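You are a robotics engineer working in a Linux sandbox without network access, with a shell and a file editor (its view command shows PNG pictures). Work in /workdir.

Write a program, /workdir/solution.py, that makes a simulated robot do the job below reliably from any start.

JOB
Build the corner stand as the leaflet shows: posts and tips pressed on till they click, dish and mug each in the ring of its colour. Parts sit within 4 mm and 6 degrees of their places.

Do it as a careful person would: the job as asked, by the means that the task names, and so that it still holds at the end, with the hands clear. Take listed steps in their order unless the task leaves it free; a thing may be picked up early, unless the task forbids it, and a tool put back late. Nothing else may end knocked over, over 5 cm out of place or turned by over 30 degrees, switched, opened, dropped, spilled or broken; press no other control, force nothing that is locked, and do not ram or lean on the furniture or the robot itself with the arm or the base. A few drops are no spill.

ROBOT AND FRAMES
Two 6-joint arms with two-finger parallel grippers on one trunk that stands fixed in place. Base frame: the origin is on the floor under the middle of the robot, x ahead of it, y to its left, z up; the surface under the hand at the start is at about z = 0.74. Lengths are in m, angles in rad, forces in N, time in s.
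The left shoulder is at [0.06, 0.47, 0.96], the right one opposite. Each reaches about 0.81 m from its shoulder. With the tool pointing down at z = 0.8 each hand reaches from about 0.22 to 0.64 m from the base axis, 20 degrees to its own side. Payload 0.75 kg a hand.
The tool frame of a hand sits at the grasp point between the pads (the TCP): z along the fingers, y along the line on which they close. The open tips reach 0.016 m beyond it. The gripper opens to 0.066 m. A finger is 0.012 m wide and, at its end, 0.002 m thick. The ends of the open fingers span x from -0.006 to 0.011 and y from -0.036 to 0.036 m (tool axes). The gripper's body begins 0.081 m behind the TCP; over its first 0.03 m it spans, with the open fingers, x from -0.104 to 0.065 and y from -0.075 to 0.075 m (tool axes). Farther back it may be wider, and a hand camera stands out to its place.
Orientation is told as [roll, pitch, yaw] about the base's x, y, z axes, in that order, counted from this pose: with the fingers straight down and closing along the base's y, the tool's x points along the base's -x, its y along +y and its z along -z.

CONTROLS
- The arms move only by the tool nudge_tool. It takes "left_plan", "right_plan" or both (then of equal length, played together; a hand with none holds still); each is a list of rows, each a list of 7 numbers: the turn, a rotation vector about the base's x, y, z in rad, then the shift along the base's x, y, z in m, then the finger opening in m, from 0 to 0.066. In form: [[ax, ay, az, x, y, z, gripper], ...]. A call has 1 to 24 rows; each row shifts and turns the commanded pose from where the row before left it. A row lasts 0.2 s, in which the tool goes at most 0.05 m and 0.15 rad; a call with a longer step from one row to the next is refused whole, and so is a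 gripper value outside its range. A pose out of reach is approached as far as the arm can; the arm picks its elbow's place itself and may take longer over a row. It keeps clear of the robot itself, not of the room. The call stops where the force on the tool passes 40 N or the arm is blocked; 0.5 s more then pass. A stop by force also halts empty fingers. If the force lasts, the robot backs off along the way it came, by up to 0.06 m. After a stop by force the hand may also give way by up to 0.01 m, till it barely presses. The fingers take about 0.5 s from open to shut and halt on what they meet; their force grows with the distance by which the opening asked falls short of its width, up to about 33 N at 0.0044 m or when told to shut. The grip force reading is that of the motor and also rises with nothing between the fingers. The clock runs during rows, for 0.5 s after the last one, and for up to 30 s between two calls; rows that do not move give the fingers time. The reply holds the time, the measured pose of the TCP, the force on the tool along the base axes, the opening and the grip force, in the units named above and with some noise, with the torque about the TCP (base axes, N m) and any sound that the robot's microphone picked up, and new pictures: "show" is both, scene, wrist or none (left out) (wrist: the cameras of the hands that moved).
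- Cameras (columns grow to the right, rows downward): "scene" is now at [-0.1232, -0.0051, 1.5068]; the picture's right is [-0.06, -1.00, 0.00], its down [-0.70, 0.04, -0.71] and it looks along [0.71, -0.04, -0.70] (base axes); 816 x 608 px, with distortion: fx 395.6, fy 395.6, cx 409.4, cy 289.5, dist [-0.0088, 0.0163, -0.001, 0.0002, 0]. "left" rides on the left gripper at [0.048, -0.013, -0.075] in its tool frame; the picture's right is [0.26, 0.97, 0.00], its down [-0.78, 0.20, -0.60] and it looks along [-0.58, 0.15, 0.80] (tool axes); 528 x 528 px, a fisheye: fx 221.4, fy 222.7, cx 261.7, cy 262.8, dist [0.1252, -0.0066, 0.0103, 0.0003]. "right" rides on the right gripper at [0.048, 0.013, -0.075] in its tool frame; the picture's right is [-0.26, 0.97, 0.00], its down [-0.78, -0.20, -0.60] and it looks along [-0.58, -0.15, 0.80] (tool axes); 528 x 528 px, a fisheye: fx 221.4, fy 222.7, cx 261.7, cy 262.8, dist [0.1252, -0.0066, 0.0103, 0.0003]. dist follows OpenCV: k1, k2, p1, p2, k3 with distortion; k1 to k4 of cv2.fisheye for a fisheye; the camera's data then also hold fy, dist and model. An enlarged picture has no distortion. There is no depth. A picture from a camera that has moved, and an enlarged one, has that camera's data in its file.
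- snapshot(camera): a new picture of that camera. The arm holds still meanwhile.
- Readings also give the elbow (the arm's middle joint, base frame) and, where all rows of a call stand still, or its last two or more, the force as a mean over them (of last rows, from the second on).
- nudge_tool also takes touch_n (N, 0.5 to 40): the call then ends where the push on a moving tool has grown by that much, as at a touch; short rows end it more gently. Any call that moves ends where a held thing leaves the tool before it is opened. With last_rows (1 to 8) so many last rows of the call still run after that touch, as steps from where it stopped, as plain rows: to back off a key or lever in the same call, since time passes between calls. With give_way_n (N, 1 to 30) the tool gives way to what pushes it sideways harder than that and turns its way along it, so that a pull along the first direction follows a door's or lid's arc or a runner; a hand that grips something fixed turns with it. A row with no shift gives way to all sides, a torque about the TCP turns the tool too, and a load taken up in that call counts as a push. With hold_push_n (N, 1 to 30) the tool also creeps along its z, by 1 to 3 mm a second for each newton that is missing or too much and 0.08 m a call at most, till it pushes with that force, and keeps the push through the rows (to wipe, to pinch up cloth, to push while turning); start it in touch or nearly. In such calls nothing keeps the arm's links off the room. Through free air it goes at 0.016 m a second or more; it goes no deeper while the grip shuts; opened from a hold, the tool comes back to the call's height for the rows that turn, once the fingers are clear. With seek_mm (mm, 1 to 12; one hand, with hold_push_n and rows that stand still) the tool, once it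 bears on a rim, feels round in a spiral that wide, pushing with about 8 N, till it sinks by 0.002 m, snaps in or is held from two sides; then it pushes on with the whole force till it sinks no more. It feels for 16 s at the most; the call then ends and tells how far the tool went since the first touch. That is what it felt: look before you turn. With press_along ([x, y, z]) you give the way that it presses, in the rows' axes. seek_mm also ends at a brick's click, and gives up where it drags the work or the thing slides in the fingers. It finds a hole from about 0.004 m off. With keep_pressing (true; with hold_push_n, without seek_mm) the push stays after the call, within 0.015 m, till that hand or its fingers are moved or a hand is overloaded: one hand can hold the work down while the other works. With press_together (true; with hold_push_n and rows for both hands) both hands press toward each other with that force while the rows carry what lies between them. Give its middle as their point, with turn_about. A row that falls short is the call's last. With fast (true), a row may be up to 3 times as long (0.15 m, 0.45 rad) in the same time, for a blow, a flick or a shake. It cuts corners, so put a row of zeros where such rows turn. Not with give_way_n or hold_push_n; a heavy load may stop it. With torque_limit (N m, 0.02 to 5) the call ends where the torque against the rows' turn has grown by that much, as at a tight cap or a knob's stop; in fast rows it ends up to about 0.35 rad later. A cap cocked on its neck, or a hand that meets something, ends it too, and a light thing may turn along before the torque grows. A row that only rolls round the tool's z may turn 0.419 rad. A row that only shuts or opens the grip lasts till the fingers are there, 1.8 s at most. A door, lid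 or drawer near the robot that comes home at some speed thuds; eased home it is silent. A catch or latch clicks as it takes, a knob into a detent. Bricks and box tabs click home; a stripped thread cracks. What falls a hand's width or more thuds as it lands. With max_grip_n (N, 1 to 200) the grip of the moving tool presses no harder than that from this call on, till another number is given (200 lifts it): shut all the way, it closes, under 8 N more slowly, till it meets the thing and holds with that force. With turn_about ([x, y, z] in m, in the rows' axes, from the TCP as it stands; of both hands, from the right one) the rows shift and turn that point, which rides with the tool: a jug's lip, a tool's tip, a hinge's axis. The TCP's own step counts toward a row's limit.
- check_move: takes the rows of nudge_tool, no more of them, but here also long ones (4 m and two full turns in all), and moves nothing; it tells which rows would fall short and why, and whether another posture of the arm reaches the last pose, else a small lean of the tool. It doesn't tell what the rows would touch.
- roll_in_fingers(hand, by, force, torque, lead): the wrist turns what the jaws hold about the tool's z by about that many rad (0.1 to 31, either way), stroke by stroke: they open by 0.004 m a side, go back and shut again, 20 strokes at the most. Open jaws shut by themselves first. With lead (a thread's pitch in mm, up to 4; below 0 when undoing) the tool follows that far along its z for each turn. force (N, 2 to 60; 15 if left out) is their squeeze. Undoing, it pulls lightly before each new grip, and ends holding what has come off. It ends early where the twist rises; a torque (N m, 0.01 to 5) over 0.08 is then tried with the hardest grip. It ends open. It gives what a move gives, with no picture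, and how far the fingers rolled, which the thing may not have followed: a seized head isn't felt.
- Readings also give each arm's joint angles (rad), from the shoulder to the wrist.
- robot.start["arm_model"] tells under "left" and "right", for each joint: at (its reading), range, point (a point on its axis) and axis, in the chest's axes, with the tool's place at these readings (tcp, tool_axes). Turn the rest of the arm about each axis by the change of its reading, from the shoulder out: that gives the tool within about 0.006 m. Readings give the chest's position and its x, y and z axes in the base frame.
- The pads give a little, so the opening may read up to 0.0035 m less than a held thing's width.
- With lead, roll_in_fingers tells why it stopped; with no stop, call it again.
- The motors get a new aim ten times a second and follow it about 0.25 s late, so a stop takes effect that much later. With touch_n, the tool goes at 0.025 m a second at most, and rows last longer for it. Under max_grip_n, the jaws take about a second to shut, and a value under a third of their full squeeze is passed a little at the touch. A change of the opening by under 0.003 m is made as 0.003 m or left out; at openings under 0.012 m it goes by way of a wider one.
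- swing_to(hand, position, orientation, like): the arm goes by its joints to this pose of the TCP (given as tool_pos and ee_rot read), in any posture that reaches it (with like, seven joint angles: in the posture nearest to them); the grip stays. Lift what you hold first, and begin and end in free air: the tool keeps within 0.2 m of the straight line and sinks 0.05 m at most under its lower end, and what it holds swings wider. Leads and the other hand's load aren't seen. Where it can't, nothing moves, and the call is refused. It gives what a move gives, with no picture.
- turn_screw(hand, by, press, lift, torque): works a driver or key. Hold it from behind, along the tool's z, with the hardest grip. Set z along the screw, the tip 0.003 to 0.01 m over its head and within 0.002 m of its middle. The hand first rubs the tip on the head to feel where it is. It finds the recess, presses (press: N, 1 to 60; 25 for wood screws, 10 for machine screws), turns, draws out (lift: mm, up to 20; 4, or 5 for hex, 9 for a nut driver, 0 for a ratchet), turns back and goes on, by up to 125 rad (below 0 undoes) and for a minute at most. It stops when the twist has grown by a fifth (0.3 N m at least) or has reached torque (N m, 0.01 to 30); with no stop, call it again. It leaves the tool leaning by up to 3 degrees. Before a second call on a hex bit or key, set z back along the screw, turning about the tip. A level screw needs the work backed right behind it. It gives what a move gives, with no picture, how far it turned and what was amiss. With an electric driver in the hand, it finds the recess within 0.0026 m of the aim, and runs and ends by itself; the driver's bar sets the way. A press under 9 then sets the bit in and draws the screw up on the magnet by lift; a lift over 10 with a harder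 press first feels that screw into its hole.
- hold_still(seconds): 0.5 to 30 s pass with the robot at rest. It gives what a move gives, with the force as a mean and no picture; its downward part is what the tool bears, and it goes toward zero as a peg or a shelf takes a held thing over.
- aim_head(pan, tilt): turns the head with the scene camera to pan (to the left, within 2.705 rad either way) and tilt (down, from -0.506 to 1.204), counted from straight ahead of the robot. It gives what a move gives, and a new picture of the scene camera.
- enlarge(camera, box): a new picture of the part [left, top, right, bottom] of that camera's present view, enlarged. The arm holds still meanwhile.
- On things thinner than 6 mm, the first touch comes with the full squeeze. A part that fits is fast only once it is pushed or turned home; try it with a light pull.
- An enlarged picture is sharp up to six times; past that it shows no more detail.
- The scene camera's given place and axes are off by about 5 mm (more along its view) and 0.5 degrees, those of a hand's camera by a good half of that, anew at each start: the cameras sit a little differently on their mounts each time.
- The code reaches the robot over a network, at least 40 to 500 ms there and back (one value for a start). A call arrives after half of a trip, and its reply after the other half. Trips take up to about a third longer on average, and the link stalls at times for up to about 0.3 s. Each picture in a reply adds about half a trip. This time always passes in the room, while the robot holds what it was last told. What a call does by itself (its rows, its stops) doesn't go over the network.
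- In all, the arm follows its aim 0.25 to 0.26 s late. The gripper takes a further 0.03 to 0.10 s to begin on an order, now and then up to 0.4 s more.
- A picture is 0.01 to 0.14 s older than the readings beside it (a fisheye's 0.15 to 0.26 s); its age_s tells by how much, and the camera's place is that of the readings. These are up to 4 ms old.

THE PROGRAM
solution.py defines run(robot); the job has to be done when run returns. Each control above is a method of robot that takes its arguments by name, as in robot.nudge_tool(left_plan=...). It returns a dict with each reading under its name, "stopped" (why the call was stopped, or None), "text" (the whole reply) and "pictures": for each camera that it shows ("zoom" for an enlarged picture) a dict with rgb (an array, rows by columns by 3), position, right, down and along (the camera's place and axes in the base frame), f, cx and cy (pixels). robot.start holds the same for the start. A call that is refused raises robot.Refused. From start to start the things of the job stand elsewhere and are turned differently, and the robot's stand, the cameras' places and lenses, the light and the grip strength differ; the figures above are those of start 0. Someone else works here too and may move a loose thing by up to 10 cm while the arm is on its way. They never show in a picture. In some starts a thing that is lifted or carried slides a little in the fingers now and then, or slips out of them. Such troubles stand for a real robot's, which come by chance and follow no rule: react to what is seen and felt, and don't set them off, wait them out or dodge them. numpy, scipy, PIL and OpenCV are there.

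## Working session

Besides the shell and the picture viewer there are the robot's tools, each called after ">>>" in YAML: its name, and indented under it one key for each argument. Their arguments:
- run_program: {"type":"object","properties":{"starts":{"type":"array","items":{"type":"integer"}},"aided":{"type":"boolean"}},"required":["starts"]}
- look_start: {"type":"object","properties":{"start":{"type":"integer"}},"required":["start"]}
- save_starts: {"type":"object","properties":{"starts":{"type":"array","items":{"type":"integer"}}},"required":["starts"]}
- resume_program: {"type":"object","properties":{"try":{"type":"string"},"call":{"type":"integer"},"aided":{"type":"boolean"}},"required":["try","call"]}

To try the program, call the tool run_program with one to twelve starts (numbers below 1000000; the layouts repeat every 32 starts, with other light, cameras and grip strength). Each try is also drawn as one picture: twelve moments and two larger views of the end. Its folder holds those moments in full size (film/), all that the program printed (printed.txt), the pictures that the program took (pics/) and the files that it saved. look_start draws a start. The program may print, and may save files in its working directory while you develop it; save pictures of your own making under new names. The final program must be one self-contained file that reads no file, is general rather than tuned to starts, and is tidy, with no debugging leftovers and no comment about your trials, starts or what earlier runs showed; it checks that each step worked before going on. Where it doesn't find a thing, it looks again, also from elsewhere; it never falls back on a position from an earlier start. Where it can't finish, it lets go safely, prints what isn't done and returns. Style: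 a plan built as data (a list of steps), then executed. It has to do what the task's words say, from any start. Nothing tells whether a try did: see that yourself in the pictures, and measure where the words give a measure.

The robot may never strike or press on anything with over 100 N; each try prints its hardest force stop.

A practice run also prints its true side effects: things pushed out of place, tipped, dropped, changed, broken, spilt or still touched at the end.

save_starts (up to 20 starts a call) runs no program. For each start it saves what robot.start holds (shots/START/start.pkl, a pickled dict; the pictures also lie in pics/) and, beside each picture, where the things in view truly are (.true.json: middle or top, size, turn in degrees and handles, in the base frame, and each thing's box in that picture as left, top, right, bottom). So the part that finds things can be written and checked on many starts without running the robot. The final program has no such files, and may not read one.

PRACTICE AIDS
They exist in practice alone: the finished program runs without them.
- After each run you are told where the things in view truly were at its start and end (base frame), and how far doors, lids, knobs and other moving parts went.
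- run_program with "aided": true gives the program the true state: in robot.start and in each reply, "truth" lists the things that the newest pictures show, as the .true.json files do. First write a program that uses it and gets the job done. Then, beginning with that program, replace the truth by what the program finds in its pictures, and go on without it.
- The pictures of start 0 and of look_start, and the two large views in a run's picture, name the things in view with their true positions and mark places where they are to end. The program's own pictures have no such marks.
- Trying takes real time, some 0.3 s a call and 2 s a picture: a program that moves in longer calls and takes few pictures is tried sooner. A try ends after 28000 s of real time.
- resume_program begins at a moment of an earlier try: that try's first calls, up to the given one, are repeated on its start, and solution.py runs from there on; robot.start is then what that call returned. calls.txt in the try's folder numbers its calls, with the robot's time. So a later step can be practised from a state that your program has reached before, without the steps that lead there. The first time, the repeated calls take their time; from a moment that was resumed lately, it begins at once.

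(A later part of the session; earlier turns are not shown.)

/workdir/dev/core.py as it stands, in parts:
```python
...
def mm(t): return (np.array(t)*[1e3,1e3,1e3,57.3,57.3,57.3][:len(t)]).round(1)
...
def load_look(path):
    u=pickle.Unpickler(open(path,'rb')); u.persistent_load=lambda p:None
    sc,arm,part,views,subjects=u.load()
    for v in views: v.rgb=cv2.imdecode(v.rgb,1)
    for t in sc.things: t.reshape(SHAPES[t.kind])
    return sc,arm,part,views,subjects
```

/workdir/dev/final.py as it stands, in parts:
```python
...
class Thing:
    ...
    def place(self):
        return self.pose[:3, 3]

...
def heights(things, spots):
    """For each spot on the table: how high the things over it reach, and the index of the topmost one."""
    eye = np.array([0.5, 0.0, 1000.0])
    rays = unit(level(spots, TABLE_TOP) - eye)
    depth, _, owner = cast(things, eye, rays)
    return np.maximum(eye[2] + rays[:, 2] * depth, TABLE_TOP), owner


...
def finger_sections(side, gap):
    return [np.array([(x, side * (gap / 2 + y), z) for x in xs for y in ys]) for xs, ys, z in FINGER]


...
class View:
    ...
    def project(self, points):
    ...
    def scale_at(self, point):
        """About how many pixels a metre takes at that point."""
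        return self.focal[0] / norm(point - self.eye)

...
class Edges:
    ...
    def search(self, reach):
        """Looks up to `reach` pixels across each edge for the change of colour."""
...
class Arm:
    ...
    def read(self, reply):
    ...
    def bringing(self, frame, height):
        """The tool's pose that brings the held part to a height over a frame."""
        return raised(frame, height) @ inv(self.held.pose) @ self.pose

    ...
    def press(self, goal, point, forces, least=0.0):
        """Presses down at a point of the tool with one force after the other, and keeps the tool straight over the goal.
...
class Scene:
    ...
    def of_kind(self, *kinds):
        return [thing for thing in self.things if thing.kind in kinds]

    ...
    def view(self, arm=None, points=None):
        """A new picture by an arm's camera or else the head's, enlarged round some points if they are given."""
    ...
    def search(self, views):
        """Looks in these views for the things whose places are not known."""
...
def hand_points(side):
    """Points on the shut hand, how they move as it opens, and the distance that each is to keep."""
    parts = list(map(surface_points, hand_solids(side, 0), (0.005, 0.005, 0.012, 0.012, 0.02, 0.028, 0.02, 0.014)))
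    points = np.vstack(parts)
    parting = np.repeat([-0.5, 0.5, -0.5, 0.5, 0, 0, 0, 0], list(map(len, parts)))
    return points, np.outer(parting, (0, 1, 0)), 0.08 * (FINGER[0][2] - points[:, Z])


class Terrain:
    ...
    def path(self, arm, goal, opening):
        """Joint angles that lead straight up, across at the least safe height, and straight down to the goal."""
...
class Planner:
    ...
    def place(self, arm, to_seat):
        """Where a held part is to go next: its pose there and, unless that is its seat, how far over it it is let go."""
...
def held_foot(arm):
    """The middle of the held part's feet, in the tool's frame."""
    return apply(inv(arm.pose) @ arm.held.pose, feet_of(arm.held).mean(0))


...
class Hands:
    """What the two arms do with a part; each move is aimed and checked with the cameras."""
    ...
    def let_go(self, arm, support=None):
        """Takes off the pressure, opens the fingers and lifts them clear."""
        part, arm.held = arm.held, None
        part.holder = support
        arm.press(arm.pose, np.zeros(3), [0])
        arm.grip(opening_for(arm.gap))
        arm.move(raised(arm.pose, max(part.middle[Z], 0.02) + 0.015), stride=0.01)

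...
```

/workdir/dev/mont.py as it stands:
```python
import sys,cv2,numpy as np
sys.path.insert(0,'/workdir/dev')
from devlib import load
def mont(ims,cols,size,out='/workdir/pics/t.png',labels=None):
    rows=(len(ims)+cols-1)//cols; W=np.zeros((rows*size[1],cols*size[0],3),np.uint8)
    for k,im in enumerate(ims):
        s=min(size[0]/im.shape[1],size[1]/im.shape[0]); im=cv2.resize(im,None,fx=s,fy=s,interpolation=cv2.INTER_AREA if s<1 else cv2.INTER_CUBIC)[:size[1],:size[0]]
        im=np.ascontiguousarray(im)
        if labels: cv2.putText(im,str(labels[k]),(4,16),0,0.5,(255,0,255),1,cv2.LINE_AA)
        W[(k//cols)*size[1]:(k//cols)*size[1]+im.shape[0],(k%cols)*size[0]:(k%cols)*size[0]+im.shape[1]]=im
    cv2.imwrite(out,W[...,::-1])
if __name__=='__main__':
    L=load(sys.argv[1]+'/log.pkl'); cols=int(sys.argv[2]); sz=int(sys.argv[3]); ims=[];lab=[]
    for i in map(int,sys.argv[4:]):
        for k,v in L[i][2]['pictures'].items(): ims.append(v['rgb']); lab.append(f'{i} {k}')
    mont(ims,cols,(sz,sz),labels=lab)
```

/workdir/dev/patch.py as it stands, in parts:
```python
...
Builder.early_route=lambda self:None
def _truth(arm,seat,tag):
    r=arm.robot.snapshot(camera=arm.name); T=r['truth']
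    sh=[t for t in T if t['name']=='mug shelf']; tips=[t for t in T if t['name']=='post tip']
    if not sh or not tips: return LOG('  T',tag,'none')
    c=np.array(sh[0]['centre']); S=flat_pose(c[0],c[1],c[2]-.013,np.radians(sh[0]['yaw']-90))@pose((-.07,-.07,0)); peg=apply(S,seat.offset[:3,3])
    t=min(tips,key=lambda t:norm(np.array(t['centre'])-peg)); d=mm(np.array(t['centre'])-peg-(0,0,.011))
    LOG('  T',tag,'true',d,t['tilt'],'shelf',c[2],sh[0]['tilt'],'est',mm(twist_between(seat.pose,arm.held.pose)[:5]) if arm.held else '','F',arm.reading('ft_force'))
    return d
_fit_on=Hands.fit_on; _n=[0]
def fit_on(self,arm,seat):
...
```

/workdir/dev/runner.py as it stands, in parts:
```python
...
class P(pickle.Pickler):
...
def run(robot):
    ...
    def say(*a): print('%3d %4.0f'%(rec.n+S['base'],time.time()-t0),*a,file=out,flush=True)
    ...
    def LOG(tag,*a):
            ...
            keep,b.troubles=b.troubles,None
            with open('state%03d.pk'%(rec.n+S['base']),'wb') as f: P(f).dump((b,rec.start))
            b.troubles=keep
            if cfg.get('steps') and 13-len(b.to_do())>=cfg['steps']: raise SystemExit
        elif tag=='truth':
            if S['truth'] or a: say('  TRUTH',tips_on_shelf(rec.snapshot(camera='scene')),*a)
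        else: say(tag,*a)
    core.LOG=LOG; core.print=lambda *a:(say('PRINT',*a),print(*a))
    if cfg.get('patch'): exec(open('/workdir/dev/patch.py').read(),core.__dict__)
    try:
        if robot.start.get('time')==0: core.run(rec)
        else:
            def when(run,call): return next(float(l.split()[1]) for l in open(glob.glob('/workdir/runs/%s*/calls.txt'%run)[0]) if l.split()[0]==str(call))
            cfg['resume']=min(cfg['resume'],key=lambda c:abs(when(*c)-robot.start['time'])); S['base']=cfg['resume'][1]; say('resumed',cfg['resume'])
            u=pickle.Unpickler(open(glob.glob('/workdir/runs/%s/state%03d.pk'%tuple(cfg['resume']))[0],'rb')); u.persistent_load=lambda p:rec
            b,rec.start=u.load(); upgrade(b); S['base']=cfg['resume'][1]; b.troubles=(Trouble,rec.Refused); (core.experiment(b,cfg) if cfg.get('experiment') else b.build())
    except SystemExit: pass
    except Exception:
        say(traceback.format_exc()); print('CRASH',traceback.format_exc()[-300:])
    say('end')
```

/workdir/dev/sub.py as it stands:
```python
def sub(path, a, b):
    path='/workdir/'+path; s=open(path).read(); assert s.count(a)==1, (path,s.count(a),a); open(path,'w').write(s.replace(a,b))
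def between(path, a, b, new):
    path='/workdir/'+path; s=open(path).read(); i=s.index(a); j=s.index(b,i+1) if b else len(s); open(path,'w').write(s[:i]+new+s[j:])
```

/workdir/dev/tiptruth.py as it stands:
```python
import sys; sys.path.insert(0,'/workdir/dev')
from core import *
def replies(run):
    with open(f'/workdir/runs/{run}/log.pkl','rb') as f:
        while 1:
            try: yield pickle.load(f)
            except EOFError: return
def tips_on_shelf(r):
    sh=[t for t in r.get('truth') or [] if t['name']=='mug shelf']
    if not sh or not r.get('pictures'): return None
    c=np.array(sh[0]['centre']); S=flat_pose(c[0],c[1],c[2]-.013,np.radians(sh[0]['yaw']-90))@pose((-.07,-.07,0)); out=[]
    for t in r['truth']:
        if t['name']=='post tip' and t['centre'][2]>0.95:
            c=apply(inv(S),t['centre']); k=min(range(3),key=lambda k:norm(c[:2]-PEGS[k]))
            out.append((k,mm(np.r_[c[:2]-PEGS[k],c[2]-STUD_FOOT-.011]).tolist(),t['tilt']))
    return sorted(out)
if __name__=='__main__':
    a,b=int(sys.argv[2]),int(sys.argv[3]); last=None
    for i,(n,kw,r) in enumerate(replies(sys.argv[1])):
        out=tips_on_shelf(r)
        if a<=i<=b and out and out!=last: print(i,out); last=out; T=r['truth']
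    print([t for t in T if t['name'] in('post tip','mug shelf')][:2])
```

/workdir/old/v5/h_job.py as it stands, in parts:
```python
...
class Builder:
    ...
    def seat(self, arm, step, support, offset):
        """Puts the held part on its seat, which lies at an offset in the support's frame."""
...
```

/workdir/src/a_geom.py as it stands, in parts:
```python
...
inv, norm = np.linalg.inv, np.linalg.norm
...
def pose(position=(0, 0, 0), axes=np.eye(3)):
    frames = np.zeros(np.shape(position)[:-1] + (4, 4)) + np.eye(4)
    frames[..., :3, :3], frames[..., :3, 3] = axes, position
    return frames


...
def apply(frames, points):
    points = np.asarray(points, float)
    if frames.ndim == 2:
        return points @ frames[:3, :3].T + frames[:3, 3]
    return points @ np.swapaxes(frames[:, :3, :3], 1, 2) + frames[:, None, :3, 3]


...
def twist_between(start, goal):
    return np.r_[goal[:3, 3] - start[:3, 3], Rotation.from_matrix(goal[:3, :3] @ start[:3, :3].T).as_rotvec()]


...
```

>>> run_program:
  starts: [3,6,25,19]
  aided: true

```text
start 3: the program ran to its end; ended at 485 s after 354 calls; force stops 0; side effects: none; picture: runs/033_start3/film.png
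truly, at the start (base frame, m): marble stand base middle [0.416, 0.199, 0.756], turned -76.0 degrees; soap shelf middle [0.367, 0.415, 0.759], turned -87.0 degrees; mug shelf middle [0.536, 0.424, 0.758], turned -87.0 degrees; round soap dish middle [0.563, -0.017, 0.757], turned -90.0 degrees; tooth mug middle [0.7, -0.077, 0.777], turned 25.0 degrees; bamboo post middle [0.48, -0.005, 0.792], turned -90.0 degrees; bamboo post middle [0.48, -0.06, 0.792], turned -90.0 degrees; bamboo post middle [0.48, -0.115, 0.792], turned -90.0 degrees; bamboo post middle [0.415, -0.005, 0.792], turned -90.0 degrees; bamboo post middle [0.415, -0.06, 0.792], turned -90.0 degrees; bamboo post middle [0.415, -0.115, 0.792], turned -90.0 degrees; post tip middle [0.359, -0.096, 0.756], turned -170.0 degrees; post tip middle [0.477, 0.05, 0.751], turned 93.0 degrees; post tip middle [0.288, -0.031, 0.756], turned -168.0 degrees; black post tray middle [0.445, -0.06, 0.747], turned -90.0 degrees; black shelf tray middle [0.452, 0.419, 0.745], turned -87.0 degrees
truly, at the end (base frame, m): marble stand base middle [0.416, 0.199, 0.756], turned -76.0 degrees; soap shelf middle [0.366, 0.414, 0.759], turned -87.0 degrees; mug shelf middle [0.542, 0.433, 0.758], turned -88.0 degrees; round soap dish middle [0.563, -0.017, 0.757], turned -90.0 degrees; tooth mug middle [0.7, -0.077, 0.777], turned 25.0 degrees; bamboo post middle [0.48, -0.005, 0.792], turned -90.0 degrees; bamboo post middle [0.48, -0.06, 0.792], turned -90.0 degrees; bamboo post middle [0.48, -0.115, 0.792], turned -90.0 degrees; bamboo post middle [0.415, -0.005, 0.792], turned -90.0 degrees; bamboo post middle [0.415, -0.06, 0.792], turned -90.0 degrees; bamboo post middle [0.415, -0.115, 0.792], turned -90.0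 degrees; post tip middle [0.6, 0.382, 0.778], turned 129.0 degrees; post tip middle [0.597, 0.491, 0.78], turned -177.0 degrees; post tip middle [0.487, 0.487, 0.778], turned 140.0 degrees; black shelf tray middle [0.451, 0.419, 0.745], turned -87.0 degrees
The stand is built.

start 6: the program ran to its end; ended at 481 s after 358 calls; force stops 0; side effects: none; picture: runs/033_start6/film.png
truly, at the start (base frame, m): marble stand base middle [0.442, 0.18, 0.756], turned -117.0 degrees; soap shelf middle [0.34, 0.409, 0.759], turned -89.0 degrees; mug shelf middle [0.51, 0.412, 0.758], turned -89.0 degrees; round soap dish middle [0.583, -0.021, 0.757], turned -46.0 degrees; tooth mug middle [0.528, -0.103, 0.782], turned 1.0 degrees; bamboo post middle [0.482, -0.004, 0.792], turned -90.0 degrees; bamboo post middle [0.482, -0.059, 0.792], turned -90.0 degrees; bamboo post middle [0.482, -0.114, 0.792], turned -90.0 degrees; bamboo post middle [0.417, -0.005, 0.792], turned -90.0 degrees; bamboo post middle [0.417, -0.06, 0.792], turned -90.0 degrees; bamboo post middle [0.417, -0.115, 0.792], turned -90.0 degrees; post tip middle [0.371, -0.017, 0.756], turned 21.0 degrees; post tip middle [0.356, -0.137, 0.756], turned 69.0 degrees; post tip middle [0.379, -0.074, 0.756], turned 93.0 degrees; black post tray middle [0.447, -0.059, 0.747], turned -90.0 degrees; black shelf tray middle [0.425, 0.41, 0.745], turned -89.0 degrees
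truly, at the end (base frame, m): marble stand base middle [0.442, 0.18, 0.756], turned -117.0 degrees; soap shelf middle [0.34, 0.408, 0.759], turned -89.0 degrees; mug shelf middle [0.519, 0.419, 0.758], turned -91.0 degrees; round soap dish middle [0.583, -0.021, 0.757], turned -46.0 degrees; tooth mug middle [0.528, -0.103, 0.782], turned 1.0 degrees; bamboo post middle [0.482, -0.004, 0.792], turned -90.0 degrees; bamboo post middle [0.482, -0.059, 0.792], turned -90.0 degrees; bamboo post middle [0.482, -0.114, 0.792], turned -90.0 degrees; bamboo post middle [0.417, -0.005, 0.792], turned -90.0 degrees; bamboo post middle [0.417, -0.06, 0.792], turned -90.0 degrees; bamboo post middle [0.417, -0.115, 0.792], turned -90.0 degrees; post tip middle [0.576, 0.475, 0.778], turned 16.0 degrees; post tip middle [0.466, 0.476, 0.778], turned -55.0 degrees; post tip middle [0.574, 0.365, 0.779], turned 30.0 degrees; black shelf tray middle [0.425, 0.41, 0.745], turned -89.0 degrees
The stand is built.

start 25: the program ran to its end; ended at 485 s after 368 calls; force stops 0; side effects: none; picture: runs/033_start25/film.png
truly, at the start (base frame, m): marble stand base middle [0.413, 0.17, 0.756], turned -101.0 degrees; soap shelf middle [0.354, 0.401, 0.759], turned -93.0 degrees; mug shelf middle [0.523, 0.393, 0.758], turned -93.0 degrees; round soap dish middle [0.563, -0.017, 0.757], turned -90.0 degrees; tooth mug middle [0.578, -0.107, 0.782], turned -91.0 degrees; bamboo post middle [0.48, -0.005, 0.792], turned -90.0 degrees; bamboo post middle [0.48, -0.06, 0.792], turned -90.0 degrees; bamboo post middle [0.48, -0.115, 0.792], turned -90.0 degrees; bamboo post middle [0.415, -0.005, 0.792], turned -90.0 degrees; bamboo post middle [0.415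, -0.06, 0.792], turned -90.0 degrees; bamboo post middle [0.415, -0.115, 0.792], turned -90.0 degrees; post tip middle [0.288, -0.059, 0.756], turned 56.0 degrees; post tip middle [0.35, -0.119, 0.756], turned 136.0 degrees; post tip middle [0.431, 0.057, 0.751], turned -140.0 degrees; black post tray middle [0.445, -0.06, 0.747], turned -90.0 degrees
truly, at the end (base frame, m): marble stand base middle [0.413, 0.17, 0.756], turned -101.0 degrees; soap shelf middle [0.353, 0.401, 0.759], turned -93.0 degrees; mug shelf middle [0.524, 0.4, 0.758], turned -93.0 degrees; round soap dish middle [0.563, -0.017, 0.757], turned -90.0 degrees; tooth mug middle [0.578, -0.107, 0.782], turned -91.0 degrees; bamboo post middle [0.48, -0.005, 0.792], turned -90.0 degrees; bamboo post middle [0.48, -0.06, 0.792], turned -90.0 degrees; bamboo post middle [0.48, -0.115, 0.792], turned -90.0 degrees; bamboo post middle [0.415, -0.005, 0.792], turned -90.0 degrees; bamboo post middle [0.415, -0.06, 0.792], turned -90.0 degrees; bamboo post middle [0.415, -0.115, 0.792], turned -90.0 degrees; post tip middle [0.474, 0.459, 0.777], turned 45.0 degrees; post tip middle [0.577, 0.344, 0.778], turned 91.0 degrees; post tip middle [0.583, 0.453, 0.778], turned -53.0 degrees; black shelf tray middle [0.438, 0.397, 0.745], turned -93.0 degrees
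Trouble: the left arm stopped: left hand out of reach, approached as far as the arm can
The stand is built.

start 19: the program ran to its end; ended at 583 s after 377 calls; force stops 0; side effects: none; picture: runs/033_start19/film.png
truly, at the start (base frame, m): marble stand base middle [0.46, 0.183, 0.756], turned -88.0 degrees; soap shelf middle [0.357, 0.404, 0.759], turned -89.0 degrees; mug shelf middle [0.527, 0.407, 0.758], turned -89.0 degrees; round soap dish middle [0.655, -0.138, 0.752], turned -99.0 degrees; tooth mug middle [0.553, -0.12, 0.782], turned -93.0 degrees; bamboo post middle [0.476, -0.018, 0.792], turned -93.0 degrees; bamboo post middle [0.473, -0.073, 0.792], turned -93.0 degrees; bamboo post middle [0.47, -0.128, 0.792], turned -93.0 degrees; bamboo post middle [0.411, -0.015, 0.792], turned -93.0 degrees; bamboo post middle [0.408, -0.07, 0.792], turned -93.0 degrees; bamboo post middle [0.405, -0.124, 0.792], turned -93.0 degrees; post tip middle [0.301, -0.009, 0.756], turned -123.0 degrees; post tip middle [0.314, -0.14, 0.756], turned -154.0 degrees; post tip middle [0.292, -0.098, 0.756], turned 97.0 degrees; black post tray middle [0.438, -0.071, 0.747], turned -93.0 degrees
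truly, at the end (base frame, m): marble stand base middle [0.46, 0.183, 0.756], turned -88.0 degrees; soap shelf middle [0.36, 0.405, 0.759], turned -89.0 degrees; mug shelf middle [0.538, 0.415, 0.758], turned -97.0 degrees; round soap dish middle [0.655, -0.138, 0.752], turned -99.0 degrees; tooth mug middle [0.553, -0.12, 0.782], turned -93.0 degrees; bamboo post middle [0.476, -0.018, 0.792], turned -93.0 degrees; bamboo post middle [0.473, -0.073, 0.792], turned -93.0 degrees; bamboo post middle [0.47, -0.128, 0.792], turned -93.0 degrees; bamboo post middle [0.411, -0.015, 0.792], turned -93.0 degrees; bamboo post middle [0.408, -0.07, 0.792], turned -93.0 degrees; bamboo post middle [0.405, -0.124, 0.792], turned -93.0 degrees; post tip middle [0.494, 0.478, 0.778], turned -69.0 degrees; post tip middle [0.601, 0.463, 0.776], turned -163.0 degrees; post tip middle [0.587, 0.355, 0.773], turned 64.0 degrees; black shelf tray middle [0.445, 0.406, 0.745], turned -89.0 degrees
Trouble: the left arm stopped: left hand out of reach, approached as far as the arm can
The stand is built.
```

```bash
cd /workdir && cat > dev/t28.py <<'E'
import sys,re,glob
num=lambda s:[float(x) for x in re.search(r'\[([^\]]*)\]',s).group(1).split()]
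for d in sorted(glob.glob('/workdir/runs/'+sys.argv[1]+'*')):
    print(d[-10:]); out=''
    for l in open(d+'/dev.log'):
        w=l.split()
        if len(w)<3: continue
        if w[2]=='OFFSET': print(out); o=num(l); out='%4s r%.1f l%s'%(w[0],(o[0]**2+o[1]**2)**.5,l.split('lean')[1].split()[0])
        elif w[2]=='T' and 'true' in l:
            t=num(l); tilt=l.split(']')[1].split()[0]; sh=l.split('shelf')[1].split()[:2]
            if w[3]=='up': out+=' up:%s'%sh[1] if sh[1]!='0' else ''
            elif w[3]=='free': out+=' FREE %.0f/%s'%(t[2],tilt)
            else: e=num(l.split('est')[1]); out+=' |%s T%.0f,%.0f,%.0f/%s e%.1f F%.0f'%(w[3],*t,tilt,e[2],num(l.split('F')[1])[2])
        elif w[2]=='seen': s=num(l); out+=' s%.1f,%.1f,%.1f/%.0f'%(*s[:3],(s[3]**2+s[4]**2)**.5)
        elif w[2] in('trouble','heard'): out+=' '+w[2][0].upper()+'!'
    print(out)
E
python dev/t28.py 033_
```

```text
33_start19

  67 r2.8 l0.50 |1.5 T3,3,8/4 e8.3 F7 s1.9,3.4,8.6/2 |8 T2,3,8/4 e8.0 F11 s1.5,3.2,8.4/2
  93 r2.0 l0.60 |1.5 T-1,-1,6/5 e6.7 F5 s-0.1,-0.2,6.4/4 |8 T0,0,4/1 e4.3 F10 s0.1,-0.1,4.4/1 up:7 T! T!
 121 r1.3 l0.64 |1.5 T-1,1,4/0 e4.8 F5 s0.0,-0.0,4.7/0 |8 T-1,1,4/0 e3.7 F10 s0.0,-0.1,3.1/0 FREE 3/0
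 168 r2.8 l0.41 |1.5 T-1,1,7/5 e6.8 F3 s0.3,0.5,6.6/5 |8 T-0,0,4/1 e3.9 F8 s0.2,0.5,4.3/1 up:7 T! T!
 192 r2.0 l0.32 |1.5 T1,1,5/1 e5.1 F6 s0.2,0.3,4.5/1 |8 T-0,0,2/1 e2.0 F8 s0.3,0.4,1.9/0 up:7 T! T!
 220 r1.3 l0.32 |1.5 T-0,1,4/1 e5.8 F2 s-0.2,-0.2,3.5/1 H! |8 T-0,0,0/0 e-2.3 F10 s0.3,0.0,-0.3/1 FREE 0/0
 290 r2.8 l0.11 |1.5 T-0,-1,6/5 e6.1 F6 s-0.0,0.1,6.5/4 |8 T-0,-1,5/1 e5.4 F12 s0.0,0.1,5.3/0 up:6 T!
 318 r2.0 l0.07 |1.5 T0,1,6/3 e5.4 F5 s0.2,0.1,6.1/2 |8 T1,1,6/1 e6.1 F10 s0.1,0.1,6.2/0 up:7 T!
 346 r1.3 l0.06 |1.5 T2,0,6/10 e6.8 F4 s-0.0,0.3,6.8/10 |8 T1,0,5/7 e5.1 F8 s0.8,0.6,4.4/7 FREE 5/7
33_start25

  67 r2.8 l0.20 |1.5 T1,3,9/1 e8.3 F7 s1.1,3.4,8.4/0 |8 T1,3,8/4 e6.8 F14 s1.0,3.7,7.9/4
  93 r2.0 l0.24 |1.5 T-1,-1,7/1 e6.1 F3 s-0.8,-1.5,5.9/1 |8 T-2,0,4/10 e4.0 F11 s0.1,-0.3,4.1/9 up:12
 119 r1.3 l0.17 |1.5 T0,1,6/1 e6.7 F1 s0.5,0.3,5.3/0 |8 T0,0,5/2 e3.6 F10 s0.6,0.5,3.3/4 FREE 5/2
 170 r2.8 l0.51 |1.5 T-2,1,8/5 e8.3 F1 s-2.8,1.7,8.5/5 |8 T-3,1,6/4 e5.8 F7 s-2.2,1.2,6.5/3
 194 r2.0 l0.50 |1.5 T1,-2,7/1 e7.3 F6 s0.8,-2.2,7.3/1 |8 T-0,-1,5/10 e5.1 F13 s0.5,0.1,5.1/9 up:7 T! T!
 219 r1.3 l0.67 |1.5 T-0,0,6/2 e6.5 F2 s0.1,0.1,5.7/1 |8 T1,0,5/1 e4.7 F10 s0.3,0.4,5.1/1 FREE 5/1
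 287 r2.8 l0.40 |1.5 T-2,-7,9/15 e7.8 F5 s-4.0,-4.8,8.7/6 |8 T-2,-8,8/16 e7.7 F13 s-4.2,-4.3,8.6/14
 312 r2.0 l0.76 |1.5 T0,0,6/1 e6.2 F4 s0.4,0.1,6.3/1 |8 T0,0,4/1 e4.6 F8 s0.3,-0.1,4.4/0 up:7 T! T!
 336 r1.3 l0.75 |1.5 T2,-1,5/2 e5.6 F4 s0.1,-0.1,5.3/0 |8 T0,-1,4/2 e3.8 F9 s-0.0,-0.0,4.3/0 FREE 4/1
033_start3

  68 r2.8 l0.31 |1.5 T1,2,7/1 e6.0 F4 s1.7,2.8,5.8/0 |8 T1,1,6/6 e4.6 F10 s0.2,0.4,5.7/6
  94 r2.0 l0.38 |1.5 T-1,-2,7/1 e5.9 F4 s-1.1,-0.9,5.8/0 |8 T-1,0,5/7 e4.5 F9 s0.5,0.5,4.2/6 up:11 T!
 119 r1.3 l0.29 |1.5 T1,-1,7/5 e6.5 F3 s1.3,0.5,6.8/1 |8 T1,-1,6/7 e4.8 F12 s0.2,0.4,5.2/7 FREE 6/7
 167 r2.8 l0.60 |1.5 T-3,2,8/1 e9.0 F1 s-2.3,2.1,8.4/1 |8 T-3,2,8/1 e8.0 F10 s-3.3,2.3,8.3/0
 195 r2.0 l0.59 |1.5 T0,-4,8/1 e8.1 F6 s0.1,-3.3,8.1/0 |8 T-1,-2,5/9 e4.4 F12 s-0.0,0.2,5.0/7 up:8 T! T!
 223 r1.3 l0.72 |1.5 T-1,0,7/2 e9.6 F1 s-0.8,-0.3,7.6/1 |8 T-1,0,5/1 e3.6 F10 s-0.4,-0.2,5.8/1 FREE 5/1
 270 r2.8 l0.19 |1.5 T-1,-2,7/1 e6.8 F5 s-1.4,-1.9,7.3/0 |8 T-2,-1,4/13 e4.8 F11 s-0.7,-1.1,5.3/8 up:8 T! T!
 298 r2.0 l0.33 |1.5 T0,-0,5/6 e6.4 F1 s-1.1,-1.3,7.0/5 |8 T0,-0,5/1 e7.0 F9 s-1.0,-1.1,6.5/1 up:6 T! T!
 322 r1.3 l0.37 |1.5 T0,-0,5/1 e7.2 F5 s-0.8,-0.8,6.8/0 |8 T-1,-0,5/1 e6.5 F8 s-0.7,-0.8,6.2/0 FREE 5/1
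033_start6

  71 r2.8 l0.32 |1.5 T-0,2,6/1 e6.9 F4 s1.3,1.2,5.9/1 |8 T-0,2,6/6 e5.2 F10 s0.9,0.8,5.9/1 up:9
  97 r2.0 l0.27 |1.5 T-0,0,7/2 e7.9 F2 s1.1,0.6,7.1/2 |8 T-0,0,5/4 e5.3 F8 s0.5,0.3,5.8/2 up:9
 124 r1.3 l0.30 |1.5 T-1,-0,6/6 e5.9 F7 s0.9,0.7,5.5/4 |8 T0,1,5/3 e3.9 F10 s0.9,0.4,4.8/1 FREE 5/3
 172 r2.8 l0.51 |1.5 T-1,2,7/6 e6.7 F4 s0.4,0.3,6.8/6 |8 T-0,0,5/1 e5.1 F12 s0.2,0.2,4.9/0 up:6 T! T!
 198 r2.0 l0.41 |1.5 T-0,0,5/0 e5.6 F4 s0.2,0.1,5.5/0 |8 T-0,0,5/1 e5.4 F11 s0.2,0.2,5.2/0 up:6 T!
 226 r1.3 l0.41 |1.5 T-0,2,9/0 e9.5 F0 s-0.6,-0.3,10.3/1 |8 T-0,0,6/2 e2.7 F9 s0.2,0.2,5.8/1 FREE 6/2
 274 r2.8 l0.73 |1.5 T-0,-1,6/7 e5.9 F6 s-0.1,0.5,6.1/7 |8 T0,0,4/5 e4.0 F13 s-0.8,-0.0,4.1/0 up:6 T! T!
 302 r2.0 l0.85 |1.5 T-0,0,5/6 e4.7 F6 s-0.6,-0.2,4.6/2 |8 T-0,-1,4/6 e4.2 F12 s-0.8,-0.6,4.2/1 up:7 T! T!
 326 r1.3 l0.89 |1.5 T-0,0,5/5 e5.1 F4 s-0.5,-0.1,5.2/1 |8 T-0,0,5/6 e4.5 F11 s-0.5,-0.2,4.6/1 FREE 5/6
```

```bash
cd /workdir && awk '$1>=596 && $1<=645' runs/032_start23/dev.log | grep -v "ways" | cut -c1-150 | head -34; python dev/tiptruth.py 032_start23 596 645 | cut -c1-150 | grep -v "^\[{"; awk '$1>=620 && $1<=650' runs/032_start9/dev.log | grep -v "ways" | cut -c1-150 | head -18; python dev/tiptruth.py 032_start9 620 655 | cut -c1-150 | grep -v "^\[{"
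```

```text
596 1441   look#84 q [0.76 0.9 ] hand [-0.3  0.3 -0.3 -0.1  0.1  0.3]  inhand [-0.4 -0.1  0.5  0.2 -0.5 -0.1] err [ 0.8  1.1 -0.3] tilt 1
600 1455   look#85 q [0.73 0.88] hand [ 0.2  0.2 -0.2  0.   0.  -0. ]  inhand [-0.2  0.   0.2  0.  -0.3 -0. ] err [ 0.5  1.3 -0.4] tilt 0
604 1467   look#86 q [0.72 0.68] hand [-0.2 -0.1 -0.2 -0.1 -0.1 -0.1]  inhand [ 0.4  0.1 -0.3  0.   0.3 -0.1] err [0.  0.8 0.3] tilt 1
607 1478   hover [ 0.1 -0.5 13.9 -0.1 -0.1 -0.2]
609 1483   press 1.5 [0.  0.1 0.  0.  0.  0. ] F [-0.8 -2.1  3.6]
609 1483   down [-0.2  2.8  8.9  0.7 -0.3  0.3]
613 1494   look#87 q [0.72 0.87] hand [-0.1  0.2  0.1 -0.   0.   0. ]  inhand [-0.3 -0.1  0.3  0.1 -0.4 -0.1] err [-0.2  1.6 -0.3] tilt 0
617 1507   look#88 q [0.72 0.7 ] hand [-0.1  0.1 -0.3  0.   0.   0. ]  inhand [ 0.4  0.  -0.4  0.1  0.3 -0.1] err [-0.3  0.9  0.1] tilt 0
618 1513   hover [-0.6  0.  12.8  0.3  0.1  0.2]
620 1519   press 1.5 [-0.3 -0.4 -1.5 -0.2  0.4 -0. ] F [-2.  -2.3  1.6]
620 1519   down [-0.7 -0.6  7.2  0.3  0.4  0.3]
621 1522   press 3 [-0.  -0.2 -0.2  0.1  0.5  0.1] F [-1.6 -2.   4.6]
622 1525   press 5.5 [-0.3 -0.3 -0.3 -0.2 -0.   0. ] F [0.  0.1 6.1]
623 1527   press 8 [-0.5 -0.4 -0.7 -0.3  0.   0.1] F [0.6 1.5 9.9]
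624 1530   press 0 [-0.4 -0.5  0.5 -0.1  0.1  0.2] F [-1.4 -2.5 -1.6]
626 1533  PUSH tip left cost 0.7 lean 1.18 [-1.18 -0.68  0.96  1.01  1.96 -0.49]
633 1549   look#89 q [0.72 0.77] hand [ 0.4  0.3  0.1 -0.1 -0.2  0.1]  part [2.5 2.1 1.8] err [ 2.7  3.  -1.2] tilt 1
633 1550   down [  1.7   1.1   6.8   0.9   2.  163.2]
636 1554   press 6 [-0.6  1.2 -0.  -0.3 -0.  -0. ] F [-0.3 -1.4  8.2]
637 1556   press 8.0 [ 0.8  1.9  5.4 -0.   0.1 -0.2] F [ 0.5 -0.2 10.7]
638 1559    heard snap
638 1559   press 12.0 [0.2 1.4 0.6 0.2 0.2 0.1] F [-0.1  1.4 11.7]
639 1561   press 16.0 [ 0.7  1.1  0.2 -0.1 -0.1  0.1] F [ 0.2 -0.2 20.6]
640 1564   press 20.0 [ 0.7  1.2  0.1 -0.1 -0.1  0.1] F [ 1.8 -3.  25.3]
641 1566   press 24.0 [ 0.8  1.2 -0.2 -0.1 -0.   0.1] F [ 0.4  1.7 27.4]
642 1569   press 28.0 [ 0.4  0.8 -0.2 -0.2  0.1  0.2] F [-1.2  5.5 29.6]
643 1571   press 32.0 [ 0.6  1.  -0.3 -0.2  0.1  0.3] F [ 1.6 -0.9 35.8]
644 1574   press 0 [ 0.5  0.1  0.4 -0.  -0.1 -0. ] F [ 0.8 -1.3  3.9]
596 [(0, [-0.2, -0.1, 0.0], 0), (1, [0.2, -0.3, 0.0], 0), (2, [3.0, -7.2, 45.0], 1)]
599 [(0, [-0.2, -0.1, 0.0], 0), (1, [0.2, -0.3, 0.0], 0), (2, [-0.3, -2.4, 23.0], 0)]
603 [(0, [0.8, -1.0, 0.0], 0), (1, [-0.8, -1.2, 0.0], 0), (2, [-0.5, 1.4, 17.0], 1)]
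612 [(0, [0.7, -0.0, 0.0], 0), (1, [-0.9, -0.3, 0.0], 0), (2, [-0.4, -0.6, 23.0], 0)]
616 [(0, [0.7, -0.0, 0.0], 0), (1, [-0.9, -0.3, 0.0], 0), (2, [-0.5, 0.4, 15.0], 0)]
632 [(0, [-0.2, -1.1, 0.0], 0), (1, [-0.8, -1.2, 0.0], 0), (2, [-0.5, 0.4, 8.0], 1)]
622 1493   look#85 q [0.85 0.77] hand [-0.1 -0.1 -0.2 -0.1 -0.1 -0.1]  inhand [ 0.1  0.2 -0.  -0.1  0.1  0. ] err [ 2.4 -0.1  0.6] tilt 2
626 1507   look#86 q [0.84 0.77] hand [ 0.   0.1 -0.1  0.   0.  -0.1]  inhand [-0.2 -0.3  0.1  0.2 -0.1 -0.1] err [ 2.6 -0.7 -0.5] tilt 2
629 1519   hover [-0.4 -0.4 11.4 -0.8  0.2  0.1]
631 1526   press 1.5 [ 0.  -0.2 -0.5  0.2  0.1 -0.1] F [-1.9 -3.3  2.1]
631 1526   down [ 0.7  0.7  7.7 -0.3  0.2  0. ]
632 1529   press 3 [ 0.2  0.8 -0.7 -0.1  0.2  0. ] F [-0.2  1.7  6.4]
633 1531   press 5.5 [ 0.3  1.6 -1.7  0.3 -0.  -0. ] F [ 1.9  2.6 10.3]
634 1534   press 8 [-0.   0.5 -2.   0.2  0.  -0.2] F [ 3.   4.1 11.5]
635 1537   press 0 [ 0.1 -0.2  0.2  0.   0.1  0. ] F [-1.5 -5.  -0.4]
637 1541  PUSH tip left cost 0.7 lean 1.18 [-1.12 -0.76  1.1   1.02  1.81 -0.5 ]
644 1557   look#87 q [0.83 0.76] hand [-0.1  0.2  0.2 -0.2  0.1  0. ]  part [ 1.4 -0.5  2.4] err [ 4.   0.3 -1.6] tilt 7
644 1558   down [  2.3   1.    7.4  -2.1   6.4 119.7]
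647 1564   press 6 [-0.   1.  -0.7  0.  -0.   0. ] F [ 1.4 -2.   8.1]
648 1567   press 8.0 [ 1.   1.8  5.1  0.1 -0.1 -0.3] F [-0.1  1.9 11.3]
649 1569   press 12.0 [ 1.1  1.5  4.1 -0.1 -0.3 -0.1] F [-0.7  0.5 14.4]
650 1572    heard snap
650 1572   press 16.0 [ 0.8  0.4 -0.4  0.2  0.2  0.1] F [ 0.8  3.1 15.5]
621 [(0, [0.3, -0.3, 0.0], 0), (1, [0.1, -0.8, 0.0], 0), (2, [1.5, 2.1, 20.0], 1)]
622 [(0, [0.3, -0.3, 0.0], 0), (1, [0.1, -0.8, 0.0], 0), (2, [1.5, 2.1, 19.0], 2)]
625 [(0, [0.3, -0.3, 0.0], 0), (1, [0.1, -0.8, 0.0], 0), (2, [-0.3, 0.9, 15.0], 2)]
643 [(0, [-0.7, -0.4, 0.0], 0), (1, [-0.9, -0.9, 0.0], 0), (2, [-1.0, -1.3, 9.0], 7)]
```

```bash
cd /workdir && python - <<'E'
import cv2,glob,numpy as np,sys
sys.path.insert(0,'dev')
from core import *
ims=[]
for n in (101,102,107):
    sc,arm,part,views,subjects=load_look('runs/032_start30/look%03d.pk'%n)
    sh=sc.of_kind('mug shelf')[0]; P=apply(sh.pose,(*PEGS[2],0.026))
    row=[]
    for v in views:
        c=v.project(P); s=int(v.scale_at(P)*0.035); im=cv2.getRectSubPix(v.rgb,(2*s,2*s),tuple(map(float,c))); row.append(cv2.resize(im,(400,400),interpolation=cv2.INTER_CUBIC))
    ims.append(np.vstack(row))
cv2.imwrite('pics/t.png',np.hstack(ims)[...,::-1])
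E
```

```text
(no output)
```

View /workdir/pics/t.png

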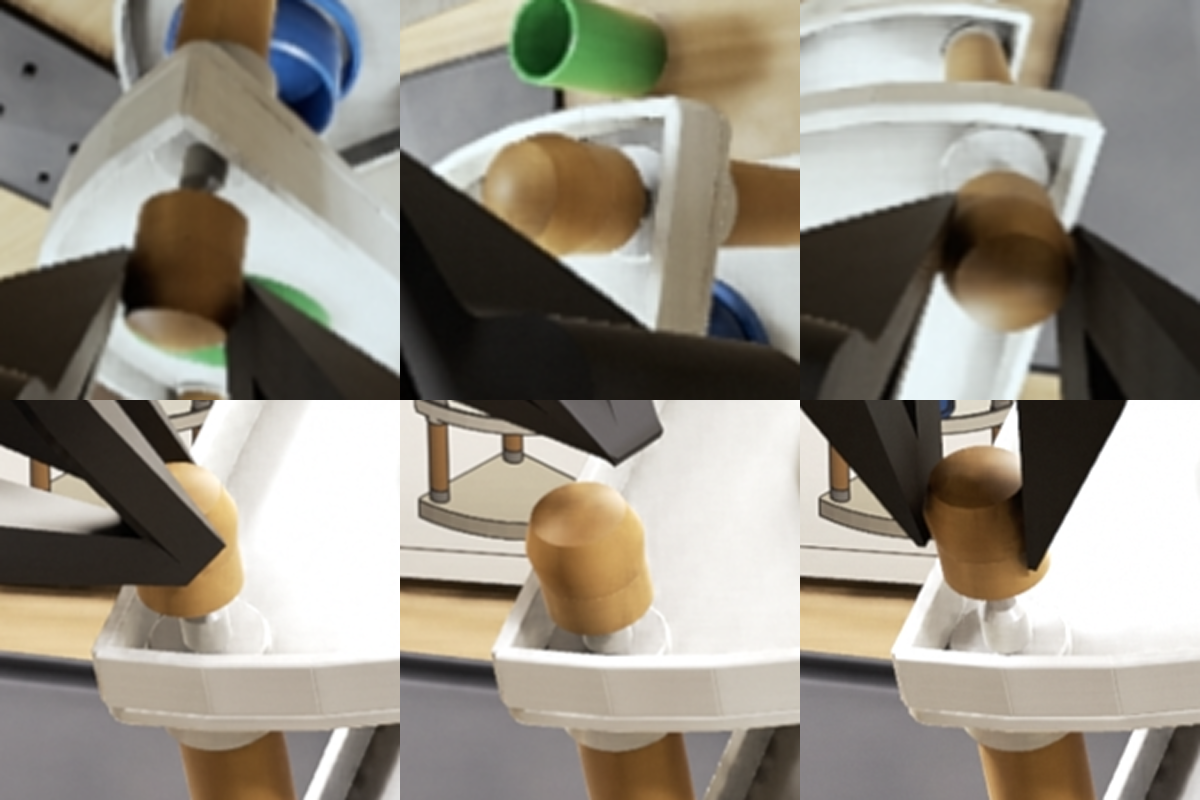

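```bash
cd /workdir && cat > dev/t29.py <<'E'
import sys,re; sys.path.insert(0,'/workdir/dev')
from core import *
num=lambda s:[float(x) for x in re.search(r'\[([^\]]*)\]',s).group(1).split()]
for d in sorted(g for a in sys.argv[1:] for g in glob.glob('/workdir/runs/'+a+'*')):
    L=open(d+'/dev.log').read().split('\n'); kind=None
    for i,l in enumerate(L):
        if 'ROUTE' in l: kind=l.split()[3]
        if 'look#' in l: look=int(re.search(r'look#(\d+)',l)[1])
        if kind=='tip' and ' hover ' in l:
            sc,arm,part,views,subjects=load_look(d+'/look%03d.pk'%look); sh=sc.of_kind('mug shelf')[0]
            k=min(range(3),key=lambda k:norm(apply(sh.pose,(*PEGS[k],0))[:2]-part.place[:2])); seat=apply(sh.pose,(*PEGS[k],STUD_FOOT))
            tool=pose(seat-part.place)@arm.pose; pts,parting,_=hand_points(arm.side); out=[]
            for gap in (0.018,0.038):
                P=apply(tool,pts+gap*parting); h,o=heights([t for t in sc.things if t is not part],P[:,:2]); c=P[:,2]-h; j=c.argmin(); out.append('%.1f %s'%(c[j]*1e3,mm(pts[j])))
            F=apply(tool,np.vstack([s[0] for s in (finger_sections(-1,.018),finger_sections(1,.018))]))
            print(d[-7:],l.split()[0],'peg',k,'lean %.2f'%np.arccos(-arm.pose[2,2]),'tip in tool',mm(apply(inv(arm.pose),apply(part.pose,(0,0,.0145)))),'fingertip z %.1f'%((F[:,2].min()-seat[2])*1e3),'clear at z=0:',*out)
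E
python dev/t29.py 032_start30 032_start23 032_start9 032_start22 032_start2 | sort -u
```

```text
_start2 496 peg 0 lean 0.78 tip in tool [3.  0.1 8.5] fingertip z 5.7 clear at z=0: -3.0 [ 8.2 -2.3 15.5] 3.1 [-0.   0.5 15.5]
_start2 554 peg 1 lean 0.60 tip in tool [3.2 0.  9.6] fingertip z 6.8 clear at z=0: 3.7 [-1.5 -0.5 15.5] -1.8 [ 8.2 -0.5 15.5]
_start2 635 peg 2 lean 0.82 tip in tool [ 1.3 -0.2 10.8] fingertip z 6.2 clear at z=0: 2.2 [10.   2.6  6.6] 9.2 [ 8.2 -2.3 15.5]
_start9 473 peg 0 lean 0.32 tip in tool [2.5 0.2 9.4] fingertip z 6.9 clear at z=0: -1.8 [ 8.2  2.3 15.5] 9.9 [ 8.2 -2.3 15.5]
_start9 533 peg 1 lean 0.78 tip in tool [2.6 0.1 9.5] fingertip z 6.2 clear at z=0: 2.5 [10.  -6.   6.6] 9.4 [ 8.2  0.5 15.5]
_start9 629 peg 2 lean 0.97 tip in tool [ 2.1 -0.6  9.2] fingertip z 5.7 clear at z=0: 0.9 [10.   2.6  6.6] 8.5 [ 8.2 -2.3 15.5]
start20 502 peg 0 lean 0.50 tip in tool [ 2.9 -0.1  9.8] fingertip z 6.9 clear at z=0: -1.8 [ 8.2  2.3 15.5] 10.1 [ 8.2 -0.5 15.5]
start20 559 peg 1 lean 0.49 tip in tool [2.8 0.1 9.3] fingertip z 6.4 clear at z=0: 4.7 [10.  -6.   6.6] 2.4 [-1.5  0.5 15.5]
start22 436 peg 0 lean 0.30 tip in tool [ 2.4 -0.1  7.5] fingertip z 5.2 clear at z=0: -3.5 [ 8.2  2.3 15.5] 8.2 [ 8.2 -2.3 15.5]
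start22 494 peg 1 lean 0.76 tip in tool [ 2.3 -0.5  6.8] fingertip z 2.7 clear at z=0: -0.9 [10.   2.6  6.6] 4.6 [-1.5 -2.3 15.5]
start22 602 peg 2 lean 0.94 tip in tool [ 2.  -0.  11.6] fingertip z 6.3 clear at z=0: 3.1 [10.   2.6  6.6] 8.5 [ 8.2 -2.3 15.5]
start23 485 peg 0 lean 0.40 tip in tool [1.9 0.2 9. ] fingertip z 6.1 clear at z=0: -2.6 [ 8.2  2.3 15.5] 9.2 [ 8.2 -0.5 15.5]
start23 541 peg 1 lean 0.77 tip in tool [ 2.6  0.1 10.3] fingertip z 6.8 clear at z=0: 3.3 [10.  -2.6  6.6] -1.7 [ 8.2 -0.5 15.5]
start23 607 peg 2 lean 0.78 tip in tool [3.3 0.  9.5] fingertip z 6.8 clear at z=0: 3.2 [10.   2.6  6.6] 9.7 [ 8.2 -2.3 15.5]
start23 618 peg 2 lean 0.79 tip in tool [3.4 0.  9.3] fingertip z 6.7 clear at z=0: 3.2 [10.   2.6  6.6] 9.6 [ 8.2 -2.3 15.5]
start30 566 peg 0 lean 0.53 tip in tool [ 5.3  0.  11.4] fingertip z 9.4 clear at z=0: 5.8 [-1.5  0.5 15.5] 12.3 [ 8.2 -2.3 15.5]
start30 621 peg 1 lean 0.79 tip in tool [ 2.8 -0.1  8.6] fingertip z 5.5 clear at z=0: -3.2 [ 8.2  2.3 15.5] 9.3 [ 8.2 -0.5 15.5]
start30 698 peg 2 lean 0.70 tip in tool [ 3.4  0.  12.2] fingertip z 8.8 clear at z=0: 5.8 [10.   2.6  6.6] 0.1 [ 8.2  2.3 15.5]
start30 743 peg 2 lean 0.07 tip in tool [3.3 0.2 7.2] fingertip z 5.4 clear at z=0: -1.7 [-1.5  2.3 15.5] 7.7 [-1.5 -2.3 15.5]
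start30 795 peg 2 lean 0.54 tip in tool [ 3.2 -0.1  7.4] fingertip z 4.3 clear at z=0: 2.2 [10.   2.6  6.6] -2.8 [ 8.2 -2.3 15.5]
```

```bash
cd /workdir && sed -n '/^class Rec/,/^class [A-Z]/p;/^def load/,/^def [a-z]/p' dev/devlib.py | head -60; sed -n '700,706p' runs/032_start30/calls.txt | cut -c1-150
```

```text
class Rec:
    """wraps the robot and logs calls + replies (pictures as png bytes)"""
    def __init__(s, robot, name='log.pkl'):
        s._r=robot; s.start=robot.start; s.Refused=robot.Refused; s._f=open(name,'wb'); s.n=0
        s._put('start',{},robot.start)
    def _put(s,name,kw,r):
        import cv2
        r=dict(r); r['pictures']={k:{**v,'rgb':cv2.imencode('.jpg',v['rgb'],[1,97])[1]} for k,v in r.get('pictures',{}).items()}
        pickle.dump((name,kw,r),s._f); s._f.flush()
    def __getattr__(s,name):
        def call(**kw):
            r=getattr(s._r,name)(**kw); s.n+=1; s._put(name,kw,r); return r
        return call
def load(path):
def load(path):
    import cv2
    import cv2
    out=[]
    out=[]
    with open(path,'rb') as f:
    with open(path,'rb') as f:
        while True:
        while True:
            try: n,kw,r=pickle.load(f)
            try: n,kw,r=pickle.load(f)
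            except EOFError: break
            except EOFError: break
            for v in r['pictures'].values(): v['rgb']=cv2.imdecode(v['rgb'],1)
            for v in r['pictures'].values(): v['rgb']=cv2.imdecode(v['rgb'],1)
            out.append((n,kw,r))
            out.append((n,kw,r))
    return out
    return out
def corners(t):
def corners(t):
    c=np.array(t['centre']); s=np.array(t['size'])/2
    g=np.array([[a,b,d] for a in(-1,1) for b in(-1,1) for d in(-1,1)])*s
    return c+g@rz(np.radians(t['yaw'])).T
def box_pnp(cam, things, shape):
    from scipy.optimize import least_squares
    ts=[t for t in things if 'box' in t and t['tilt']==0 and 'tray' not in t['name'] and min(t['box'][:2])>0 and t['box'][2]<shape[1]-1 and t['box'][3]<shape[0]-1]
    if len(ts)<3: return None
    C=np.array([corners(t) for t in ts]); B=np.array([t['box'] for t in ts],float)
    def res(x):
        uv=cam.moved(x[:3],x[3:]).proj(C)
        return (np.concatenate([uv.min(1),uv.max(1)],1)-B).ravel()
    o=least_squares(res,np.zeros(6),loss='soft_l1',x_scale=0.01)
    return o.x, np.sqrt(np.mean(o.fun**2)), len(ts), o.fun.reshape(-1,4).mean(0)
class RawArm:
700 1316.0 s nudge_tool
701 1317.6 s nudge_tool
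702 1319.1 s nudge_tool
703 1320.6 s nudge_tool
704 1322.0 s nudge_tool
705 1323.5 s nudge_tool
706 1325.6 s nudge_tool
```

```bash
cd /workdir && python - <<'E'
import sys; sys.path.insert(0,'dev')
from sub import *
sub('dev/runner.py',"""cfg['resume']=min(cfg['resume'],key=lambda c:abs(when(*c)-robot.start['time'])); S['base']=cfg['resume'][1]; say('resumed',cfg['resume'])""",
"""cfg['resume']=min(cfg['resume'],key=lambda c:abs(when(c[0],c[-1])-robot.start['time'])); S['base']=cfg['resume'][1]; say('resumed',cfg['resume'])
            if len(cfg['resume'])==3:
                from tiptruth import replies
                import itertools
                old=list(itertools.islice(replies(cfg['resume'][0]),cfg['resume'][1]+1,cfg['resume'].pop()+1))
                class Replay:
                    def __getattr__(s,name):
                        def call(**kw):
                            if not old: return getattr(robot,name)(**kw)
                            n,_,r=old.pop(0); assert n==name,(n,name)
                            for v in r['pictures'].values(): v['rgb']=cv2.imdecode(v['rgb'],1)
                            if not old: say('LIVE')
                            return r
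                        return call
                rec._r=Replay()""")
s=open('dev/patch.py').read(); open('old/patch_entry.py','w').write(s)
t=s[s.index('def _truth'):s.index('_fit_on=')]
open('dev/patch.py','w').write(t+'''
_pig=Hands.press_in_grip
def press_in_grip(self,arm,seat):
    _pig(self,arm,seat); part=arm.held
    def look(tag):
        _truth(arm,seat,tag)
        try: self.scene.look(arm,part,seat.support)
        except Trouble as t: LOG('   trouble',t)
        LOG('   seen',mm(twist_between(seat.pose,part.pose)[:5]))
    look('8')
    P=apply(seat.pose,(0,0,.012)); v=self.scene.view(points=P[None]); cv2.imwrite('zoom8.png',v.rgb[...,::-1])
    for f in (10.5,13,15.5):
        goal, foot = arm.bringing(seat.pose, 0), held_foot(arm)
        arm.press(pose(apply(arm.pose, foot) - apply(goal, foot)) @ goal, foot, [f]); look(str(f))
        if arm.clicked: break
    self.let_go(arm,seat.support); _truth(arm,seat,'free')
    raise SystemExit
Hands.press_in_grip=press_in_grip
''')
E
echo '{"dump":1,"patch":1,"resume":[["032_start30",668,703]]}' > dev/cfg.json
mkdir -p /tmp/tt && cd /tmp/tt && python - <<'E'
import sys; sys.path.insert(0,'/workdir/dev')
import runner
class R:
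    Refused=ValueError; start={'time':1320.6}
    def __getattr__(s,n): raise SystemExit
runner.run(R())
print(open('dev.log').read()[-900:])
E
```

```text
CRASH  play
  File "/workdir/dev/devlib.py", line 88, in call
    r=getattr(s._r,name)(**kw); s.n+=1; s._put(name,kw,r); return r
  File "/workdir/dev/runner.py", line 77, in call
    n,_,r=old.pop(0); assert n==name,(n,name)
                             ^^^^^^^
AssertionError: ('snapshot', 'nudge_tool')

                                                                                                                       ~~~~~~~^^
  File "src/h_job.py", line 408, in build
  File "src/h_job.py", line 397, in attempt
  File "src/h_job.py", line 388, in carry_out
  File "src/h_job.py", line 374, in deliver
  File "src/h_job.py", line 166, in fit_on
  File "src/h_job.py", line 130, in enter
  File "src/h_job.py", line 62, in travel
    cols.append(np.where(d<1e-4,c,0))
    ~~~~~~~~~~~^^^^^^^^^^^^^^^^^^^^^^
  File "src/e_arm.py", line 178, in follow
  File "src/e_arm.py", line 152, in play
  File "/workdir/dev/devlib.py", line 88, in call
    r=getattr(s._r,name)(**kw); s.n+=1; s._put(name,kw,r); return r
  File "/workdir/dev/runner.py", line 77, in call
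    n,_,r=old.pop(0); assert n==name,(n,name)
                             ^^^^^^^
AssertionError: ('snapshot', 'nudge_tool')

684    4 end
```

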